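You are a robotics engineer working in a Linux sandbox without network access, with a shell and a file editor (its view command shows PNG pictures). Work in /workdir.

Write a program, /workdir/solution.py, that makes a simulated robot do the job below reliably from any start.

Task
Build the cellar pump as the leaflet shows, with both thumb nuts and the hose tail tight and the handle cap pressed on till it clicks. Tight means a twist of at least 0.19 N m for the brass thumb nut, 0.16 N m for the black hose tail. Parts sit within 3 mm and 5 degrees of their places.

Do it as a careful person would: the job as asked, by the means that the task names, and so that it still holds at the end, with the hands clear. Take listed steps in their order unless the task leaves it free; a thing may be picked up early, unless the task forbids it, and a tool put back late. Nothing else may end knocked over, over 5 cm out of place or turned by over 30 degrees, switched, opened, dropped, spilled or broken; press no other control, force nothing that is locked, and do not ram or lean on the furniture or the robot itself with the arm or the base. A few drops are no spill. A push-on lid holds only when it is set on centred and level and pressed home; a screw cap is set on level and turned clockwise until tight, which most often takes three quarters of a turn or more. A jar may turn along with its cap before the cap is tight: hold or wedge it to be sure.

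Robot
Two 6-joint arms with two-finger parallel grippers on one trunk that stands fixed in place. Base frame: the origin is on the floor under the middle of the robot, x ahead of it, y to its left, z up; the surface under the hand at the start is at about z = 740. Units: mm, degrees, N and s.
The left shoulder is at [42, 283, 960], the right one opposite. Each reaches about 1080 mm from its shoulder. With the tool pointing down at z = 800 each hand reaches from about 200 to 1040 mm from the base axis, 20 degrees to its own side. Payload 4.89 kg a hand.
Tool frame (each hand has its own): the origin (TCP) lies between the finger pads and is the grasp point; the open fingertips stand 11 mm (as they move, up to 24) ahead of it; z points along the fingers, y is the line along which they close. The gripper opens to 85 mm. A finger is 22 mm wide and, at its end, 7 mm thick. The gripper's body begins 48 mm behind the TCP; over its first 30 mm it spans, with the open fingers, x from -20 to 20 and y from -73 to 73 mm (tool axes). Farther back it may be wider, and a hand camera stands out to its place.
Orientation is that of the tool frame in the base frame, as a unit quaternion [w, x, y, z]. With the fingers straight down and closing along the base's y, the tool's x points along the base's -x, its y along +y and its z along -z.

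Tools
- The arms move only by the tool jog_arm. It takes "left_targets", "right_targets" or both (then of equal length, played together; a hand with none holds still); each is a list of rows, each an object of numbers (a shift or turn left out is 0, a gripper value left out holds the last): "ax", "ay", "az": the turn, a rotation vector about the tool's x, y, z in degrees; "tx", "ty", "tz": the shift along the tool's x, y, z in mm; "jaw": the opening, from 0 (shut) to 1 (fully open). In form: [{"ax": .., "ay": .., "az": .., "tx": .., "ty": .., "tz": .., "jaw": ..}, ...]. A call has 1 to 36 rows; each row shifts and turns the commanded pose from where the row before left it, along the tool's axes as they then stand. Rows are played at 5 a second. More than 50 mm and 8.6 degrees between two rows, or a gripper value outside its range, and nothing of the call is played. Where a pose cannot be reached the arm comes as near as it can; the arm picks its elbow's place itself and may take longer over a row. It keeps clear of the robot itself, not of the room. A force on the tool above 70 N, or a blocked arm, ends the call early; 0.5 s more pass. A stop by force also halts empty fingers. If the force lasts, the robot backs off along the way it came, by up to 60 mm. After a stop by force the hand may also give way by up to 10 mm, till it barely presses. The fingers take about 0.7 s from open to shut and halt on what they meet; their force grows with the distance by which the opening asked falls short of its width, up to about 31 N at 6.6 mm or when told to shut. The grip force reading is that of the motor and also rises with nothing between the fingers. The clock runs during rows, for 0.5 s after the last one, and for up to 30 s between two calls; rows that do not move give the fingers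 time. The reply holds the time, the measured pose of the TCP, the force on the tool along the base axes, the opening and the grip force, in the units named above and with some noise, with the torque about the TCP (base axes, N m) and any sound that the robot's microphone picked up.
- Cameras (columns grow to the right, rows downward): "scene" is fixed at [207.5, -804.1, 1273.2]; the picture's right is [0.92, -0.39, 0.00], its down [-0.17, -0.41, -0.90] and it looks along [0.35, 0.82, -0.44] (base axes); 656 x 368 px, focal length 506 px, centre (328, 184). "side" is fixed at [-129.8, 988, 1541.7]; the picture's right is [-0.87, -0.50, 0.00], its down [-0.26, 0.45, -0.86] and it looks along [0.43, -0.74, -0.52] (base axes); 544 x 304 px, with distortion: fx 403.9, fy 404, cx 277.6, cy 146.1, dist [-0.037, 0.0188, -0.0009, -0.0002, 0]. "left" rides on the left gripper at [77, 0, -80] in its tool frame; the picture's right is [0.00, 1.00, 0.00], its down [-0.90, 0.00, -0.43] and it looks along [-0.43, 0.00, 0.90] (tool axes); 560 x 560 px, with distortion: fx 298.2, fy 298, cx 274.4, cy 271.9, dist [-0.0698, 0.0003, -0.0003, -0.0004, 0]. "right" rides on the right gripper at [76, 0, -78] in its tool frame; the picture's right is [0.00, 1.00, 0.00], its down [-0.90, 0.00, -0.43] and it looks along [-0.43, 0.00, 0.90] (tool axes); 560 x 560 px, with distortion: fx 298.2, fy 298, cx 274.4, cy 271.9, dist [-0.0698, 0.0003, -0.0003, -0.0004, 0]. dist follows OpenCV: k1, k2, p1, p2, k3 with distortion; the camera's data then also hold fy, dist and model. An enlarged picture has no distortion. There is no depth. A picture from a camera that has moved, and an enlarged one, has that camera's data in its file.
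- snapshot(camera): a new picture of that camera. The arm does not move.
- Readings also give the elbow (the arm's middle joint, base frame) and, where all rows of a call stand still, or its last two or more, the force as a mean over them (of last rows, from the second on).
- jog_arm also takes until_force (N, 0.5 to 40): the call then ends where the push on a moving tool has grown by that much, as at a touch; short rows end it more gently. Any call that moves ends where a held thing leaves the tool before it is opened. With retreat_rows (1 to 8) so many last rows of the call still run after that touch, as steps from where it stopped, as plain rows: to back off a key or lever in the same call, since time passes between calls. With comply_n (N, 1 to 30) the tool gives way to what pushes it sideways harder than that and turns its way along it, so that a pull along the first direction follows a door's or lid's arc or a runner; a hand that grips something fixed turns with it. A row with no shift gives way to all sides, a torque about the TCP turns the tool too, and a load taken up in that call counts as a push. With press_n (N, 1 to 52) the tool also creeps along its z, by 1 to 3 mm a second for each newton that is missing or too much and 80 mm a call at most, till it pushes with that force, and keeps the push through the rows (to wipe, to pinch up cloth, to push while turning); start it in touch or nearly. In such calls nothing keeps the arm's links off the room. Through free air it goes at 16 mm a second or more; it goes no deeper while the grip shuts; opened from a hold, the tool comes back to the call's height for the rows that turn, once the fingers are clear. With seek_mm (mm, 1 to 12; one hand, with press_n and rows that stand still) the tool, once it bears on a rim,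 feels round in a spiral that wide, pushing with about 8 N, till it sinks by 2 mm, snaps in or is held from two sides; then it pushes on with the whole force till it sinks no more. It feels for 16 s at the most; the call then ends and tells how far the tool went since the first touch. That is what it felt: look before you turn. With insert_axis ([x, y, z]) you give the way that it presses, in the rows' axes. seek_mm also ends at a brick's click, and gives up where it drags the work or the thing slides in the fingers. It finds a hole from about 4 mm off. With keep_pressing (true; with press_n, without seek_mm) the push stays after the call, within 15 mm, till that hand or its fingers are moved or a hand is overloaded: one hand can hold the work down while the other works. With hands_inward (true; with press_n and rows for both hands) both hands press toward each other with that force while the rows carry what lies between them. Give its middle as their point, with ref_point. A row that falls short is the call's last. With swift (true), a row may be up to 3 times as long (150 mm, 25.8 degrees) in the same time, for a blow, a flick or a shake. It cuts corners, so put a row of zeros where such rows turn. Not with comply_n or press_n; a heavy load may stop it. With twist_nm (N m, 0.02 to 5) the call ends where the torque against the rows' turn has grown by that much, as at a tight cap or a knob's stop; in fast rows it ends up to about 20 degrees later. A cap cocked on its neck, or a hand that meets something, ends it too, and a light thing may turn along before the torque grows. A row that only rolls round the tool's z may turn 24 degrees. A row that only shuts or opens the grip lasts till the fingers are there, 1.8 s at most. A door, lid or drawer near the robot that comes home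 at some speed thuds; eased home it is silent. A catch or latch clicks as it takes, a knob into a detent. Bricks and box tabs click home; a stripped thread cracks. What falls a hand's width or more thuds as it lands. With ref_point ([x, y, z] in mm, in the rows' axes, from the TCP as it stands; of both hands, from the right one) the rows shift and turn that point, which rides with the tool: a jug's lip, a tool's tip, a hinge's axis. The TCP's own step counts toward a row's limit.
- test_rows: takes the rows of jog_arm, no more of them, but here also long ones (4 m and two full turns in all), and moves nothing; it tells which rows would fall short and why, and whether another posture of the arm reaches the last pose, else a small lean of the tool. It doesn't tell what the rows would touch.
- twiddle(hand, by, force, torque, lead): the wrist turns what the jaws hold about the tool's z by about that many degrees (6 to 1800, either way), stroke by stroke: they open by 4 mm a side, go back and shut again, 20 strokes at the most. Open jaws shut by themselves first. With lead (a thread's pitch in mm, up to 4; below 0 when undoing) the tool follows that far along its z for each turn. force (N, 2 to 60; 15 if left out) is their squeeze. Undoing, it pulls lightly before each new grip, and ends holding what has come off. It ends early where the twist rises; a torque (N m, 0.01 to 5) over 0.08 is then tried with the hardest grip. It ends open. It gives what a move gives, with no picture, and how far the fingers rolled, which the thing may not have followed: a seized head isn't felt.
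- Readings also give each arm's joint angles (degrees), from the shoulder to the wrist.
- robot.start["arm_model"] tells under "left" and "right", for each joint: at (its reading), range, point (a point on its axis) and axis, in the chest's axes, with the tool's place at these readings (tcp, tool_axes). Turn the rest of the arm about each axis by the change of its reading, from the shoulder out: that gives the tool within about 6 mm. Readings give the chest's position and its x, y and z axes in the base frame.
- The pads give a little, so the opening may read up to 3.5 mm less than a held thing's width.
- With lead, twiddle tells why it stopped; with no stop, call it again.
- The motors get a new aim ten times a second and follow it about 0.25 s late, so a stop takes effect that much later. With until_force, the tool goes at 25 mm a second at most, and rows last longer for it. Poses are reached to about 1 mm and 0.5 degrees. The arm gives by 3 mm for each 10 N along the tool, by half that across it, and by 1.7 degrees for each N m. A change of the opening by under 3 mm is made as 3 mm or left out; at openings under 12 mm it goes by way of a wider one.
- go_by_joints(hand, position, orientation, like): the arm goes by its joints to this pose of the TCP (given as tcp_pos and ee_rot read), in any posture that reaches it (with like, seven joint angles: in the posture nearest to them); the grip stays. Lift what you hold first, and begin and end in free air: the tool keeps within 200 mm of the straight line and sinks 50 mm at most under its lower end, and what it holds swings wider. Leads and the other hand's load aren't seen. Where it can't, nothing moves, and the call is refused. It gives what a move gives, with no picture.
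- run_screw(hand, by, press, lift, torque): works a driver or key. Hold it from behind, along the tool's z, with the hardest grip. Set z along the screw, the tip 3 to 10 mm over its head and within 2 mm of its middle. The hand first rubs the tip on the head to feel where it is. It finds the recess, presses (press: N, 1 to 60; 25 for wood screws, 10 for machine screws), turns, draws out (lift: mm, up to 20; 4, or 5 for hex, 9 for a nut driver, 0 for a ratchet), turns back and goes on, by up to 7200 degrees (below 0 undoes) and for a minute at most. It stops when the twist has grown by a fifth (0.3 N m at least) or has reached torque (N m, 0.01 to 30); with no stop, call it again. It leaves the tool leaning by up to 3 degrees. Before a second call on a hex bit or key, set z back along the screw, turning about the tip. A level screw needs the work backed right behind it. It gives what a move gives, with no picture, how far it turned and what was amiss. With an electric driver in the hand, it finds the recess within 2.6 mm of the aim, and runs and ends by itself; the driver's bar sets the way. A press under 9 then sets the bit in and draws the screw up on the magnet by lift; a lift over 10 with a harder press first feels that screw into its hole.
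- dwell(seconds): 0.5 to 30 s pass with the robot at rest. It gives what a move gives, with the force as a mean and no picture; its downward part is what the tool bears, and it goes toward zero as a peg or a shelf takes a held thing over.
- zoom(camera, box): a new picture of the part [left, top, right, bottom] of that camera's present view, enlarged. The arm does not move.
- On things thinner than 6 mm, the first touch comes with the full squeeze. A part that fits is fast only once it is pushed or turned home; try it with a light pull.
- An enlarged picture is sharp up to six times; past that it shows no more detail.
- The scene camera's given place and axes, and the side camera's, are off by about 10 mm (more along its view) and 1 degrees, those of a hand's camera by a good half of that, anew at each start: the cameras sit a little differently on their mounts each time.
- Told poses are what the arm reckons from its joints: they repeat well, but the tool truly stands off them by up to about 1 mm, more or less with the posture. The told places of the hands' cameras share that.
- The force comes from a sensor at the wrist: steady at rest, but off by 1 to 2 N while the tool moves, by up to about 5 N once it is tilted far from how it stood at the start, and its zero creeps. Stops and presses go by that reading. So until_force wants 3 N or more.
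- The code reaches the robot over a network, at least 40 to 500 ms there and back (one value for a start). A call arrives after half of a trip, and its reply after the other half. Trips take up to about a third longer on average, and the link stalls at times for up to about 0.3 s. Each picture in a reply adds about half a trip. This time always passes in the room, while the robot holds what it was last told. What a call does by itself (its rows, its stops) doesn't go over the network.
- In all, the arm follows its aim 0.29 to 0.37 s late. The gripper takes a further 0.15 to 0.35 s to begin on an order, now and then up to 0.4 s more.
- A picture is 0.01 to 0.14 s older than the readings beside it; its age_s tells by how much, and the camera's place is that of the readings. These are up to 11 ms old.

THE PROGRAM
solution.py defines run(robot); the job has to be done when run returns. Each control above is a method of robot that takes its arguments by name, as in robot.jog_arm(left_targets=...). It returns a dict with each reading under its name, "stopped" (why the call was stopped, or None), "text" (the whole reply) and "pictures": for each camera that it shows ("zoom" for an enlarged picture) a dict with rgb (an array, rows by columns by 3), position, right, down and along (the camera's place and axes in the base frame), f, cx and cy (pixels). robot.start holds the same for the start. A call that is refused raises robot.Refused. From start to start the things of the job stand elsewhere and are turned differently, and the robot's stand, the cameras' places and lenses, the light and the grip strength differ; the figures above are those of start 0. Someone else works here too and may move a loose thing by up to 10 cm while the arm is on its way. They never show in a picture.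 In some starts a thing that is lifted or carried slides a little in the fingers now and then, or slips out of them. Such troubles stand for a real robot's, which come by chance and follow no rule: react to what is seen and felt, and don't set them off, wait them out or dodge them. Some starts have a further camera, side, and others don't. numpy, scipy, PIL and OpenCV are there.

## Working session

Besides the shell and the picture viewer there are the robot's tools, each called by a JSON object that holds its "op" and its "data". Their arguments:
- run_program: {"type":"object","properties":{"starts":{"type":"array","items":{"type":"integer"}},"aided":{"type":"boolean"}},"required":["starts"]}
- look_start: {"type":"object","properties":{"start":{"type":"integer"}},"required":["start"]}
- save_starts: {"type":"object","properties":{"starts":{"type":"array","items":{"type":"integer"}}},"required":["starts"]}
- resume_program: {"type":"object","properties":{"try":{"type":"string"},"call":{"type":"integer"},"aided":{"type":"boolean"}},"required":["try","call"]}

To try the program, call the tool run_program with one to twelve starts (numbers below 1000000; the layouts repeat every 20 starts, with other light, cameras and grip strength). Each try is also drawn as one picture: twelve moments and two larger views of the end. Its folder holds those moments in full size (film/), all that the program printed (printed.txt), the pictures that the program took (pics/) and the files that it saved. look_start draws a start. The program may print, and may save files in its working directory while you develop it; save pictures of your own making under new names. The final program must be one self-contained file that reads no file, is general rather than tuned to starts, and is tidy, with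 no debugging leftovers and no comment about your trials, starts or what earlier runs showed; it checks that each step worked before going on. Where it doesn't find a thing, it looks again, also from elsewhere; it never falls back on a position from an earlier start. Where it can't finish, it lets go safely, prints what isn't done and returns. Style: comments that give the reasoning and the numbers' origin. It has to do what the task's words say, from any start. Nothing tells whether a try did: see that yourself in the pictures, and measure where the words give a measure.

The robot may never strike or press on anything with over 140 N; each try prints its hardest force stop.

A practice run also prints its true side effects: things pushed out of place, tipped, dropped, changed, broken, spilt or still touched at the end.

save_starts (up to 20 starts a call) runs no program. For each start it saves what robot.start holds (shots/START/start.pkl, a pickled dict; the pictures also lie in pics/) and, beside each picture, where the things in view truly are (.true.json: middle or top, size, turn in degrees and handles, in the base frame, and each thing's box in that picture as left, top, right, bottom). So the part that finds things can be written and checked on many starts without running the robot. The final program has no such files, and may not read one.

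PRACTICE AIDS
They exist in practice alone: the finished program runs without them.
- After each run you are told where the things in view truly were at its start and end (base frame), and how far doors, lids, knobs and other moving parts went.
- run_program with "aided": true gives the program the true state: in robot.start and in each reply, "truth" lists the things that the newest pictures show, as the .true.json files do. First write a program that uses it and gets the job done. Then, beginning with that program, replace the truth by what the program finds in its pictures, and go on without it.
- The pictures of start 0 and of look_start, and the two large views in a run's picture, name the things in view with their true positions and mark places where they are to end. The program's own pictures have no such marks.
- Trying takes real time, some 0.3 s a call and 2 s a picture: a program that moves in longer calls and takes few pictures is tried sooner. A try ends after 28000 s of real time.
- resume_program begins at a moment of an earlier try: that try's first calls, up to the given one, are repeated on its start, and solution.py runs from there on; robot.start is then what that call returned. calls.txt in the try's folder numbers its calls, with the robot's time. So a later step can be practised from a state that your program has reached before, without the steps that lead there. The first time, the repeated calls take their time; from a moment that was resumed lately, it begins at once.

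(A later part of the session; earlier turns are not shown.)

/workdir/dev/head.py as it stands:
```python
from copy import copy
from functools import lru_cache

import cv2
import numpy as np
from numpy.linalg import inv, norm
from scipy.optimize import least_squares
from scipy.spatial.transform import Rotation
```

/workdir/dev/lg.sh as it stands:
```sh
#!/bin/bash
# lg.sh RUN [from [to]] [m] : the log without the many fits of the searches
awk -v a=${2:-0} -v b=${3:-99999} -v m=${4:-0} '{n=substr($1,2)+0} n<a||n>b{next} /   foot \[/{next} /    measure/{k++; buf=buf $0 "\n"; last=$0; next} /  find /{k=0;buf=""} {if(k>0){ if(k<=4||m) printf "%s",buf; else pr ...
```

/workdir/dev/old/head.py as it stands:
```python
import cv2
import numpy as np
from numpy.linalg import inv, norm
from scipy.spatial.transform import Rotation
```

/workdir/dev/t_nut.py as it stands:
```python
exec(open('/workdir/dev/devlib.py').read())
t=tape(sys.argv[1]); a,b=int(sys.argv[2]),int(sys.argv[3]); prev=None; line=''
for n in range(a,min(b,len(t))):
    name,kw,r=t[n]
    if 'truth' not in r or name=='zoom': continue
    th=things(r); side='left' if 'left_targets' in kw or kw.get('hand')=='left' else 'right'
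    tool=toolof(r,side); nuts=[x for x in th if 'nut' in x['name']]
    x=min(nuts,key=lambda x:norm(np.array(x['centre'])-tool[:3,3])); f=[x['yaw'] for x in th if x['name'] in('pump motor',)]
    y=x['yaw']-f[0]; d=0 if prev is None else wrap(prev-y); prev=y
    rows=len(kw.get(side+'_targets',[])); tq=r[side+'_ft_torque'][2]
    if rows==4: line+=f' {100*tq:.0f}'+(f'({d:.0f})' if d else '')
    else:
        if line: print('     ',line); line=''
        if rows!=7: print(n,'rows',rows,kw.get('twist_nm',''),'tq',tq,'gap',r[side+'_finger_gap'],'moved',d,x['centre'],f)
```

```bash
cd /workdir/dev; for s in 24 27 28; do echo == $s; ./lg.sh 021_start$s | grep -E "checkpoint|run down|stroke|drawn up|PRINT" | cut -c1-170 | sed -n '7,60p'; done
```

```text
== 24
#158 325s #### checkpoint 4 cpu 72.28 real 488
#173 354s #### checkpoint 5 cpu 75.74 real 540
#194 418s run down 12 sunk 2.99 left 2.82
#199 450s run down 12 sunk 2.31 left 0.51
#201 457s run down 2 sunk 0.45 left 0.07
#203 461s #### checkpoint 6 cpu 81.2 real 807
#226 526s run down 12 sunk 3.23 left 3.05
#231 560s run down 12 sunk 2.5 left 0.55
#233 566s run down 2 sunk 0.47 left 0.08
#235 573s stroke 0.22 held 0.01 done 76.85 now -0.03 [0.2 0.5 0. ] 25.5 False
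#237 579s stroke 0.22 held 0.01 done 77.01 now 0.01 [ 0.8 0.3 -0.3] 25.5 False
#239 585s stroke 0.22 held 0.01 done 77.01 now 0.04 [ 0.2 0.5 -0.2] 25.5 False
#241 594s stroke 0.22 held 0.04 done 76.75 now 0.04 [ 0.4 0.2 -0.1] 26.0 False
#243 599s stroke 0.22 held 0.06 done 6.44 now -0.12 [0.5 0.3 0.4] 25.3 True
#259 624s drawn up [ 0.1 0.09 0.12 0.12 0.1 0.12 0.12 0.14 0.18 0.2 0.22 0.21 0.16 0.12 -0.03] [ 0. -0.4 -0.5]
#261 629s #### checkpoint 7 cpu 86.98 real 1333
#266 643s run down 2 sunk 0.66 left -0.18
#268 648s stroke 0.22 held -0.2 done 14.36 now -0.3 [ 0.1 -0.3 -0.5] 25.3 True
#284 672s drawn up [-0.09 -0.05 0.09 0.09 0.02 -0.05 -0.08 -0.14 -0.01 0.07 -0.02 -0.01 -0.12 -0.11 -0.02] [ 0.2 0. -0.1]
#286 677s stroke 0.22 held -0.18 done 21.52 now -0.28 [ 0.1 0.2 -0.2] 25.5 True
#302 703s drawn up [-0.01 -0.09 -0.1 -0.01 0.02 0.04 -0.08 -0.07 -0.24 -0.1 -0.01 0.04 0.02 -0.05 -0.11] [-0.5 0.5 0.5]
#304 708s stroke 0.22 held -0.1 done 27.73 now -0.32 [0.3 0.3 0. ] 25.3 True
#320 733s drawn up [ 0.02 0.07 -0.05 -0.1 -0.02 0.09 -0.02 -0.05 -0.14 -0.24 -0.15 0.01 0.05 -0.05 -0.05] [ 0.7 0.1 -0.6]
#322 736s stroke 0.22 held -0.12 done 2.96 now -0.3 [ 0.2 0. -0.1] 25.3 True
#338 762s drawn up [ 0.09 0.05 0.01 -0.05 -0.09 -0.04 0.1 -0.02 0.01 -0.15 -0.21 -0.21 -0.02 -0.04 -0.1 ] [0.4 0.1 2. ]
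#340 770s stroke 0.22 held -0.32 done 76.85 now -0.01 [ 0.1 -0.3 -0.2] 26.0 False
#342 774s stroke 0.22 held -0.14 done 8.45 now -0.34 [-0.5 0.2 -0.1] 25.3 True
#358 800s drawn up [-0.07 0.08 0.05 -0.01 -0.02 -0.04 -0.05 0.02 0.05 -0.02 -0.12 -0.2 -0.21 0.04 0.05] [ 0.8 -0.4 -0.1]
#360 804s stroke 0.22 held -0.18 done 13.28 now -0.23 [-0.2 -0.1 -0.7] 25.3 True
#376 830s drawn up [-0.21 -0.07 0.04 0.04 -0.01 -0.07 -0.17 -0.14 0.09 0.09 0.01 -0.01 -0.09 -0.1 0.05] [1.3 0.8 2.8]
#378 835s stroke 0.22 held -0.14 done 17.1 now -0.33 [ 0.1 0.6 -0.2] 25.3 True
#394 860s drawn up [-0.05 -0.14 0.02 0.18 0.07 0.01 -0.02 -0.15 0.04 0.16 0.08 0.01 -0.05 -0.14 0.05] [ 0.4 1.1 -1.1]
#396 864s stroke 0.22 held -0.1 done 19.73 now -0.33 [ 0.6 -0.1 0.1] 25.3 True
#412 890s drawn up [-0.02 -0.12 -0.05 0.08 0.1 0.04 -0.02 -0.1 -0.02 0.11 0.01 0.01 -0.02 -0.1 -0.07] [-1. -0.1 0.8]
#414 898s stroke 0.22 held -0.29 done 77.26 now -0.07 [ 2.7 -1.1 -0.7] 25.3 False
#416 903s stroke 0.22 held -0.1 done 22.76 now -0.34 [ 0.6 -0.5 -0.3] 25.3 True
#432 929s drawn up [ 0.01 -0.05 -0.12 0.01 0.2 0.09 0.04 -0.01 -0.18 0.01 0.18 0.05 0.07 -0.05 -0.08] [ 0.3 0.6 -0.5]
#434 934s stroke 0.22 held -0.18 done 26.36 now -0.3 [ 0.1 0.6 -0.8] 25.5 True
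#450 960s drawn up [ 0.01 0.01 -0.05 -0.1 0.08 0.12 0.09 0.04 -0.05 -0.12 0.05 0.14 0.07 -0.05 -0.15] [ 0.6 0.7 -0.5]
#452 965s stroke 0.22 held -0.15 done 29.44 now -0.28 [-0.5 -0.1 -0.8] 25.5 True
#468 992s drawn up [ 0.04 -0.01 -0.05 -0.17 -0.02 0.17 0.08 0.01 -0.1 -0.11 0.04 0.07 0.1 -0.1 -0.01] [-0.5 0.9 2.5]
#470 996s stroke 0.22 held -0.11 done 2.34 now -0.28 [ 0.5 0.3 -0.3] 25.5 True
#486 1020s drawn up [ 0.1 0.01 -0.09 -0.1 -0.18 0.04 0.15 0.09 -0.02 -0.04 -0.12 0.05 0.14 0.04 -0.07] [ 1.7 0.2 -0.5]
#488 1024s stroke 0.22 held -0.18 done 4.5 now -0.3 [-0.1 -0.8 -0.6] 25.5 True
#504 1048s drawn up [ 0.08 -0.01 0.04 -0.02 -0.14 -0.02 0.11 0.02 0.04 -0.05 -0.08 -0.02 0.12 -0.02 0.01] [ 1.9 0.1 -0.2]
#506 1052s stroke 0.22 held -0.2 done 7.01 now -0.34 [ 0. 0.6 -0.5] 25.3 True
#522 1078s drawn up [ 0.01 0.05 0.04 -0.02 -0.09 -0.21 -0.02 0.04 0.02 0.04 -0.08 -0.18 0.01 0.09 0.09] [-0.5 0.5 2.3]
#522 1078s PRINT With the thumb nut: the thumb nut does not get tight.
#528 1091s run down 2 sunk 0.28 left 0.2
#530 1096s stroke 0.22 held -0.14 done 9.63 now -0.29 [-0.3 0.5 -0.3] 25.3 True
#546 1121s drawn up [-0.04 0.1 0.14 0.04 0. -0.04 -0.01 0.11 0.14 0.05 0. -0.12 0.01 0.18 0.18] [-0.6 0.7 -0.4]
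#548 1125s stroke 0.22 held -0.19 done 11.79 now -0.28 [ 0.1 -0.5 0.2] 25.3 True
#564 1149s drawn up [-0.11 0.07 0.15 0.13 0.08 -0.06 -0.12 0.08 0.17 0.09 0.03 -0.04 -0.1 0.1 0.19] [-0.8 0. 0.2]
#566 1154s stroke 0.22 held -0.1 done 13.44 now -0.34 [-0.9 0. 0. ] 25.3 True
== 27
#171 403s run down 12 sunk 2.33 left 2.5
#176 435s run down 11 sunk 2.08 left 0.42
#178 439s run down 1 sunk 0.41 left 0.01
#180 444s #### checkpoint 6 cpu 59.12 real 776
#204 516s run down 12 sunk 3.02 left 2.45
#209 549s run down 11 sunk 2.23 left 0.23
#211 554s run down 1 sunk 0.22 left 0.01
#213 561s stroke 0.22 held -0.05 done 76.98 now -0.01 [-0.6 -0.2 -0.5] 25.5 False
#215 568s stroke 0.22 held 0.0 done 77.13 now 0.0 [ 0. -0.1 -0.1] 26.0 False
#217 574s stroke 0.22 held -0.03 done 76.98 now -0.01 [-0.1 0.1 0.2] 25.5 False
#219 581s stroke 0.22 held 0.01 done 76.87 now 0.0 [-0.8 0.1 -0.3] 26.0 False
#221 588s stroke 0.22 held -0.04 done 77.13 now 0.0 [-0.1 0.6 -0.4] 25.5 False
#223 594s stroke 0.22 held 0.02 done 76.98 now 0.01 [-0.6 0.2 -0.3] 26.0 False
#225 601s stroke 0.22 held -0.01 done 68.98 now -0.23 [-0.2 0.6 0.1] 25.2 True
#241 630s drawn up [0.06 0.06 0.07 0.09 0.08 0.12 0.11 0.13 0.13 0.17 0.14 0.11 0.07 0.05 0.16] [ 0.1 0.9 -0.5]
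#243 636s stroke 0.22 held -0.05 done 16.14 now -0.23 [-0.1 0.5 0.5] 25.2 True
#259 666s drawn up [ 0.12 0.04 0.1 0.21 0.2 0.18 0.16 0.14 -0.02 0.13 0.19 0.19 0.18 0.16 0.11] [0. 0.3 2.9]
#261 671s stroke 0.22 held 0.03 done 1.19 now -0.11 [ 0.1 0.4 -0.8] 25.5 True
#277 700s drawn up [ 0.2 0.13 0.11 0.1 0.05 0.2 0.21 0.19 0.18 0.15 -0.01 0.18 0.25 0.25 0.2 ] [ 0. 0.4 -0.3]
#279 704s #### checkpoint 7 cpu 65.65 real 1625
#284 718s stroke 0.22 held -0.02 done 7.39 now -0.18 [-0.9 0.1 0. ] 25.2 True
#300 746s drawn up [0.06 0.07 0.06 0.07 0.06 0.1 0.05 0.07 0.1 0.09 0.08 0.05 0.07 0.09 0.01] [-0.1 -0.3 -0.1]
#302 751s stroke 0.22 held 0.02 done 12.07 now -0.07 [-0.7 -0.1 0.2] 25.2 True
#318 779s drawn up [0.07 0.08 0.08 0.02 0.05 0.12 0.14 0.15 0.13 0.14 0.04 0.05 0.19 0.18 0.12] [ 0.8 0.2 -0.3]
#320 784s stroke 0.22 held 0.02 done 12.58 now -0.22 [-0.7 0.7 0.6] 25.2 True
#336 813s drawn up [-0.05 0.02 0.08 0.17 0.17 0.16 0.18 0.15 0.12 0.06 -0.04 0.05 0.16 0.19 0.17] [ 0.6 -0.1 -0.3]
#338 818s stroke 0.22 held -0.04 done 10.06 now -0.24 [-0.7 0.3 -0.1] 25.2 True
#354 847s drawn up [-0.04 0.14 0.17 0.19 0.18 0.08 0.05 -0.05 0.15 0.19 0.2 0.17 0.13 0.06 -0.06] [0.3 0.4 0. ]
#356 851s stroke 0.22 held 0.05 done 1.19 now -0.16 [-0.8 -0.9 0.2] 26.0 True
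#372 880s drawn up [ 0.13 0.04 -0.02 0.01 0.14 0.19 0.13 0.12 0.08 0. 0.09 0.2 0.19 0.17 0.13] [-0.4 -0.1 -0.2]
#374 884s stroke 0.22 held -0.06 done 4.01 now -0.19 [ 0.2 -0.3 -0.1] 25.2 True
#390 914s drawn up [ 0.16 0.22 0.17 0.13 0.03 -0.04 0.13 0.17 0.23 0.21 0.07 0.04 -0.04 0.13 0.25] [-3.2 -0.7 0.9]
#392 918s #### checkpoint 6 cpu 67.4 real 2542
#405 946s #### checkpoint 9 cpu 71.1 real 2585
#439 1041s run down 11 sunk 5.92 left 0.24
#441 1048s stroke 0.19 held -0.06 done 76.85 now -0.01 [-0.8 -0.3 -0.7] 38.8 False
#443 1056s stroke 0.19 held -0.05 done 76.96 now -0.02 [-0.1 -1.1 -0.3] 40.0 False
#445 1063s stroke 0.19 held -0.02 done 77.21 now -0.02 [-0.9 -0.5 2.2] 38.8 False
#447 1069s stroke 0.19 held -0.07 done 44.04 now -0.33 [-1.3 0.4 0.5] 40.0 True
#450 1075s drawn up [0.18 0.45] [-3.5 -0.6 -0.4]
#452 1080s #### checkpoint 10 cpu 76.56 real 2986
#455 1087s PRINT With the handle cap: the handle cap is not where it was.
#476 1133s #### checkpoint 11 cpu 87.32 real 3077
#476 1133s PRINT The pump is built.
#477 1137s PRINT sim 1137 cpu 87 calls 477
== 28
#152 370s run down 12 sunk 2.86 left 2.04
#156 396s run down 9 sunk 1.6 left 0.45
#158 402s run down 2 sunk 0.48 left -0.03
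#160 408s #### checkpoint 6 cpu 56.05 real 692
#182 478s run down 12 sunk 1.72 left 2.9
#187 511s run down 12 sunk 2.44 left 0.47
#189 519s run down 2 sunk 0.45 left 0.02
#191 527s stroke 0.22 held 0.0 done 77.0 now -0.03 [ 0.7 -0.7 0.2] 25.9 False
#193 533s stroke 0.22 held 0.0 done 77.25 now -0.01 [ 0.2 0.1 -0.7] 25.5 False
#195 540s stroke 0.22 held 0.01 done 76.89 now -0.02 [ 0.6 -0.2 -0.1] 25.5 False
#197 546s stroke 0.22 held 0.01 done 54.02 now -0.18 [ 0.1 0.2 -0.4] 25.2 True
#213 575s drawn up [0.1 0.12 0.13 0.13 0.1 0.12 0.14 0.13 0.07 0.12 0.19 0.17 0.15 0.14 0.13] [ 0.4 -0.1 0.2]
#215 579s stroke 0.22 held 0.08 done 1.16 now -0.1 [ 0.1 -0.7 -0.3] 25.5 True
#231 608s drawn up [0.18 0.16 0.14 0.09 0.03 0.19 0.19 0.24 0.18 0.16 0.11 0.04 0.16 0.16 0.22] [-1.8 2.5 -2.7]
#233 613s #### checkpoint 7 cpu 61.67 real 1304
#238 629s stroke 0.22 held -0.02 done 33.23 now -0.14 [ 0.8 -0.3 0.1] 25.2 True
#254 657s drawn up [0.07 0.07 0.09 0.08 0.09 0.11 0.1 0.09 0.1 0.1 0.1 0.12 0.12 0.14 0.11] [ 0.7 -0.2 0. ]
#256 662s stroke 0.22 held -0.02 done 16.16 now -0.16 [-0.1 0. -0.3] 25.2 True
#272 691s drawn up [0.08 0.08 0.09 0.1 0.12 0.12 0.13 0.16 0.18 0.18 0.16 0.17 0.17 0.2 0.18] [ 0.7 -0.3 -0.7]
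#274 695s stroke 0.22 held -0.03 done 12.19 now -0.25 [ 0.2 0.2 -0.1] 25.2 True
#290 724s drawn up [0.09 0.1 0.16 0.2 0.17 0.15 0.15 0.14 0.01 0.11 0.17 0.17 0.16 0.12 0.11] [ 0.3 -0.4 0. ]
#292 728s stroke 0.22 held 0.09 done 0.69 now -0.13 [ 0.5 0.3 -0.5] 25.2 True
#308 756s drawn up [0.18 0.19 0.11 0.1 0.05 0.06 0.15 0.18 0.16 0.15 0.15 0.06 0.04 0.16 0.2 ] [ 1.1 -0.6 -0.9]
#310 761s stroke 0.22 held -0.01 done 12.6 now -0.24 [ 0.3 0. -0.4] 25.2 True
#326 789s drawn up [0.05 0.02 0.14 0.21 0.17 0.14 0.15 0.02 0.02 0.15 0.21 0.18 0.15 0.1 0.04] [ 0.9 -0.1 -1. ]
#328 794s stroke 0.22 held 0.05 done 0.64 now -0.13 [ 0.6 -0.3 -0.5] 25.5 True
#344 822s drawn up [0.18 0.19 0.13 0.08 0.06 0.14 0.19 0.16 0.17 0.13 0.06 0.03 0.13 0.19 0.17] [-0.2 0. -0.1]
#346 827s stroke 0.22 held -0.05 done 9.0 now -0.21 [ 0.1 0.3 -0.7] 25.2 True
#362 856s drawn up [ 0.01 0.16 0.22 0.19 0.18 0.07 0.05 0.08 0.19 0.18 0.22 0.16 0.02 -0.09 0.06] [ 0.8 0.3 -0.8]
#364 860s #### checkpoint 6 cpu 63.5 real 2272
#375 886s #### checkpoint 9 cpu 67.48 real 2312
#406 980s run down 12 sunk 6.55 left 0.45
#408 989s stroke 0.19 held -0.01 done 76.76 now -0.02 [0.1 0. 0.4] 39.5 False
#410 997s stroke 0.19 held -0.02 done 76.87 now 0.05 [0.2 0.1 0.2] 39.5 False
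#412 1002s stroke 0.19 held -0.01 done 11.73 now -0.23 [0.2 0.1 1. ] 39.5 True
#414 1007s drawn up [0.27] [0.4 0.2 0.8]
#416 1011s #### checkpoint 10 cpu 74.52 real 2593
#433 1045s #### checkpoint 11 cpu 77.06 real 2649
#433 1045s PRINT The pump is built.
#434 1049s PRINT sim 1049 cpu 77 calls 434
```

```bash
cd /workdir/dev; python3 t_nut.py 021_start24 226 420 | cut -c1-200; echo; python3 t_nut.py 021_start28 186 365 | cut -c1-200
```

```text
227 rows 25  tq 0.02 gap 25.5 moved 0 [660.0, -61.0, 826.0] [-90.0]
228 rows 25  tq 0.03 gap 25.5 moved -132.0 [660.0, -61.0, 825.0] [-90.0]
229 rows 25  tq 0.03 gap 26.0 moved -130.0 [660.0, -61.0, 824.0] [-90.0]
230 rows 25  tq -0.02 gap 25.3 moved -134.0 [660.0, -61.0, 824.0] [-90.0]
232 rows 17  tq 0.01 gap 25.5 moved 154.0 [660.0, -61.0, 823.0] [-90.0]
235 rows 13 0.215 tq -0.01 gap 25.5 moved 77.0 [660.0, -61.0, 823.0] [-90.0]
237 rows 13 0.20500000000000002 tq 0.03 gap 25.5 moved 77.0 [660.0, -61.0, 823.0] [-90.0]
239 rows 13 0.20500000000000002 tq 0.06 gap 25.5 moved 77.0 [660.0, -61.0, 823.0] [-90.0]
241 rows 13 0.185 tq 0.06 gap 26.0 moved 76.0 [660.0, -61.0, 822.0] [-90.0]
243 rows 13 0.16499999999999998 tq -0.11 gap 25.3 moved 7.0 [660.0, -61.0, 822.0] [-90.0]
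       11(2) 10(4) 14(4) 14(5) 12(5) 14(5) 14(5) 15(4) 20(5) 21(4) 24(2) 22(1) 18(1) 14 -1
260 rows 14  tq 0.01 gap 33.6 moved 0.0 [659.0, -61.0, 822.0] [-90.0]
262 rows 20  tq 0.02 gap 36.3 moved -123.0 [660.0, 71.0, 823.0] [-90.0]
264 rows 9  tq 0.02 gap 36.3 moved 0.0 [660.0, 71.0, 823.0] [-90.0]
265 rows 17  tq 0.37 gap 25.5 moved 142.0 [660.0, 71.0, 823.0] [-90.0]
268 rows 13 0.41500000000000004 tq -0.1 gap 25.3 moved 1.0 [660.0, 71.0, 823.0] [-90.0]
       11 14 29(1) 28(1) 22 14(1) 12 6 19(1) 26(1) 18 19(1) 8 9 18
286 rows 13 0.395 tq -0.08 gap 25.5 moved 1.0 [660.0, 71.0, 823.0] [-90.0]
       19(1) 11 10 19 22(2) 23 12 13 -4 10 19(1) 24(1) 22 14 9
304 rows 13 0.315 tq -0.12 gap 25.3 moved 1.0 [661.0, 71.0, 823.0] [-91.0]
       22(1) 26 14(1) 10 18 29(1) 18 14 6(1) -4 4 21 25(1) 14 15
322 rows 13 0.345 tq -0.11 gap 25.3 moved 1.0 [661.0, 71.0, 823.0] [-91.0]
       28 25(1) 21 14 11 16(1) 30 18(1) 20 5 -2 -2 18(1) 16 10
340 rows 13 0.535 tq 0.19 gap 26.0 moved 2.0 [661.0, 71.0, 823.0] [-91.0]
342 rows 13 0.355 tq -0.15 gap 25.3 moved 0.0 [661.0, 71.0, 823.0] [-91.0]
       13 27 25 19(1) 17 16 14 22 25(1) 18 8 0 -1 24 25(1)
360 rows 13 0.395 tq -0.03 gap 25.3 moved 0.0 [662.0, 71.0, 823.0] [-92.0]
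       -2 13 23(1) 24 19 13(1) 3 6 28 29(1) 21 19 11 10 25
378 rows 13 0.355 tq -0.13 gap 25.3 moved 1.0 [662.0, 71.0, 823.0] [-92.0]
       15 6 22 38 26(1) 21 17 5 24 36(1) 27 21 15 6 25
396 rows 13 0.315 tq -0.13 gap 25.3 moved 0.0 [662.0, 71.0, 823.0] [-92.0]
       17(1) 7 14 27 30 24(1) 18 10 17 31 21(1) 20 17 10 13
414 rows 13 0.505 tq 0.13 gap 25.3 moved 1.0 [662.0, 71.0, 823.0] [-92.0]
416 rows 13 0.315 tq -0.15 gap 25.3 moved 0.0 [662.0, 71.0, 823.0] [-92.0]

186 rows 25  tq 0.04 gap 25.2 moved 0 [560.0, -161.0, 824.0] [-90.0]
188 rows 17  tq 0.04 gap 25.2 moved 154.0 [560.0, -161.0, 823.0] [-90.0]
191 rows 13 0.22 tq 0.0 gap 25.9 moved 77.0 [560.0, -161.0, 823.0] [-90.0]
193 rows 13 0.22 tq 0.02 gap 25.5 moved 77.0 [560.0, -161.0, 823.0] [-90.0]
195 rows 13 0.21 tq 0.01 gap 25.5 moved 77.0 [560.0, -161.0, 823.0] [-90.0]
197 rows 13 0.21 tq -0.15 gap 25.2 moved 47.0 [560.0, -161.0, 823.0] [-90.0]
       13(5) 15(5) 16(5) 16(5) 13(5) 15(2) 17(1) 16 10 15 22(2) 20(1) 18(1) 17(1) 16
215 rows 13 0.14 tq -0.07 gap 25.5 moved 0.0 [560.0, -161.0, 823.0] [-90.0]
       21(1) 19(1) 17(1) 12 6 22(1) 22(1) 27(2) 21 19(1) 14 7 19 19(2) 25
232 rows 14  tq 0.0 gap 33.6 moved 0.0 [559.0, -161.0, 822.0] [-91.0]
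234 rows 20  tq 0.03 gap 36.8 moved 53.0 [561.0, -29.0, 824.0] [-91.0]
236 rows 10  tq 0.03 gap 36.8 moved 0.0 [561.0, -29.0, 824.0] [-91.0]
238 rows 13 0.24 tq -0.11 gap 25.2 moved 32.0 [561.0, -29.0, 824.0] [-91.0]
       10(3) 10(5) 12(5) 11(5) 12(5) 14(5) 13(5) 12(5) 13(5) 13(5) 13(5) 15(5) 15(5) 17(5) 14(5)
256 rows 13 0.24 tq -0.13 gap 25.2 moved 0.0 [561.0, -29.0, 824.0] [-91.0]
       11(1) 11(1) 12 13(2) 15(4) 15(5) 16(5) 19(5) 21(4) 21(5) 19(5) 20(5) 20(5) 23(5) 21(5)
274 rows 13 0.25 tq -0.22 gap 25.2 moved 0.0 [561.0, -29.0, 824.0] [-91.0]
       12(1) 13 19(1) 23(2) 20(4) 18(1) 18(1) 17 4 14(1) 20(1) 20(2) 19(1) 15(1) 14
292 rows 13 0.13 tq -0.1 gap 25.2 moved 1.0 [561.0, -28.0, 824.0] [-91.0]
       21(1) 22(2) 14(1) 13 8(1) 9 18(1) 21(2) 19(1) 18(1) 18(1) 9 7 19(1) 23(2)
310 rows 13 0.23 tq -0.21 gap 25.2 moved 0.0 [561.0, -28.0, 823.0] [-91.0]
       8 5 17(1) 24(2) 20(1) 17(1) 18(1) 5 5 18(1) 24(2) 21(1) 18(1) 13(1) 7
328 rows 13 0.16999999999999998 tq -0.1 gap 25.5 moved 0.0 [561.0, -28.0, 823.0] [-91.0]
       21(2) 22(1) 16 11(1) 9 17(1) 22(1) 19(2) 20(1) 16(1) 9 6 16(1) 22(2) 20(1)
346 rows 13 0.27 tq -0.18 gap 25.2 moved 0.0 [562.0, -28.0, 823.0] [-91.0]
       4 19 25(2) 22(1) 21(-1) 10(1) 8 11 22(1) 21(1) 25(1) 19(1) 5 -6 9
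363 rows 14  tq 0.0 gap 34.3 moved 0.0 [562.0, -28.0, 823.0] [-92.0]
```

```bash
cd /workdir/dev; mkdir -p old/v7; cp head.py p*.py old/v7/; ./lg.sh 021_start24 566 | grep -E "checkpoint|run down|stroke|drawn up|PRINT|spun" | cut -c1-170 | tail -22; for s in 24 27 28; do echo == $s;  ./lg.sh 021_start$s | awk '/checkpoint 3 /{f=1} f{print} /checkpoint 4 /{exit}' | grep -E "lowered|closed|held|sits|bed|off|~" | cut -c1-150; done
```

```text
#582 1178s drawn up [-0.03 0. 0.19 0.08 0.03 0. -0.08 0.01 0.16 0.1 0.07 0.06 -0.1 0.03 0.13] [ 2.7 -0.5 -0.4]
#584 1183s stroke 0.22 held -0.15 done 15.6 now -0.32 [ 0. 0.1 -0.3] 25.3 True
#600 1209s drawn up [-0.02 -0.07 0.11 0.18 0.01 0.07 -0.04 -0.07 0.13 0.03 0.01 0. 0. -0.01 0.11] [ 2.5 -1.2 2.5]
#602 1213s stroke 0.22 held -0.12 done 17.26 now -0.32 [-0.2 0.1 -0.2] 25.3 True
#618 1238s drawn up [ 0. -0.14 0.07 0.25 0.09 0.01 -0.02 -0.22 0.07 0.25 0.07 0.07 -0.04 -0.11 0.04] [-0.3 -1. -0.3]
#620 1241s #### checkpoint 6 cpu 91.68 real 3713
#631 1264s #### checkpoint 9 cpu 95.65 real 3750
#663 1327s spun [591.6 6.9 848. ] [-0.4 -0.2 0.7] 0.01 40.0
#664 1335s spun [591.6 6.9 845.9] [0. 0.3 0.3] -0.02 39.1
#665 1343s spun [591.6 7.1 844.4] [-0.6 -0.6 0. ] 0.02 39.6
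#666 1351s spun [591.7 7. 842.2] [-0.4 -0.4 0.8] 0.05 39.6
#667 1351s run down 12 sunk 5.46 left 1.77
#668 1360s spun [591.8 7. 841.7] [ 0.3 -0.9 1. ] 0.82 39.1
#669 1360s run down 3 sunk 1.0 left 0.77
#670 1364s spun [591.5 7.5 841.6] [-0.1 -0.9 0.4] 0.5 39.6
#671 1364s run down 1 sunk 0.03 left 0.74
#673 1369s stroke 0.19 held -0.02 done 2.34 now -0.32 [-0.4 -0.1 0.4] 39.1 True
#675 1373s drawn up [0.35] [-0.8 -0.1 0.4]
#677 1377s #### checkpoint 10 cpu 102.63 real 4004
#694 1410s #### checkpoint 11 cpu 105.82 real 4059
#694 1410s PRINT The pump is built.
#695 1414s PRINT sim 1414 cpu 105 calls 695
== 24
#107 226s closed 40.7 2.0 [ 0.2 -0.2 1.7] [792.5 155.5 782.4]
#109 231s held sealing ring 0.83 [ 0.76 0.39 -3.89] [ 0.16 -0.41 -0. ]
#109 231s off [ -1.49 -0.68 -41.96] 0.24 grasp [-0.39 0.39 26.75] [ 0. -0. -1.]
#114 239s lowered True 2.86 [ 0.72 3.8 21.46] [-2.2 9.4 4.4] 41.6
#115 239s sits sealing ring 0.29 [0.51 0.61 0.92] [ 2.57 1.66 -0. ]
#115 239s held sealing ring 0.16 [-0.91 -0.15 -3.18] [ 0.09 -1.68 -0. ]
#119 246s held sealing ring 0.06 [-0.06 0.25 -0.62] [-0.03 -0.55 0. ]
#130 269s sits sealing ring 0.63 [-4.49 -0.67 0.9 ] [ 2.8 0.64 -0. ]
#133 275s sits sealing ring 0.86 [-5.51 -0.97 2.6 ] [-0.02 10.83 -0. ]
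#137 287s bed -90 False 3.27 [-1. -0.7 1.8]
#141 295s bed 0 False 4.17 [-0.3 -0.2 1.7]
#144 298s sits sealing ring 0.84 [-4.29 -0.64 1.73] [ 0.3 9.18 -0. ]
#147 302s sits sealing ring 0.88 [-4.29 -0.84 2.08] [0.35 9.68 0. ]
#151 313s bed -45 False 4.37 [-0.9 0.7 2.3]
#155 322s bed 45 False -0.63 [-0.8 0.5 3.4]
#158 325s sits sealing ring 0.83 [-0.32 0.08 -0.28] [ 0.83 -0.14 0. ]
== 27
#108 252s closed 40.8 1.8 [-0.8 0.3 1.1] [742.6 205.6 782.3]
#110 257s held sealing ring 0.7 [ 0.26 0.11 -0.85] [ 0.02 -0.54 -0. ]
#110 257s off [ -0.78 0.5 -44.35] 0.78 grasp [ 0.19 0.11 22.89] [ 0.02 -0. -1. ]
#115 266s lowered False 6.74 [ 0.22 -0.42 6.25] [-0.4 0.3 0.6] 58.8
#117 268s sits sealing ring 0.73 [-3.48 -3.32 0.71] [-6.36 6.32 -0. ]
#120 272s sits sealing ring 0.45 [-3.39 -2.91 1.45] [-2.74 2.83 -0. ]
#124 285s bed -90 False 3.77 [-1.1 1.1 1.9]
#128 295s bed 0 False -0.63 [-0.9 1. 4.2]
#131 299s sits sealing ring 0.8 [-0.32 0.35 -0.95] [ 0.12 -0.72 0. ]
== 28
#109 256s closed 40.9 1.4 [-0.5 -0.2 1.5] [693.6 55.8 782.3]
#111 261s held sealing ring 0.76 [ 0.58 0.03 -0.25] [ 0.09 -0.27 0. ]
#111 261s off [ -1.35 -0.8 -45.12] 0.38 grasp [-0.37 0.03 22.12] [ 0.01 -0. -1. ]
#116 270s lowered False 7.46 [ 0.53 -0.54 7.62] [-0.3 -0.2 0.8] 58.8
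#118 273s sits sealing ring 0.85 [-0.42 -0.9 -0.43] [-0.04 -0.98 -0. ]
```

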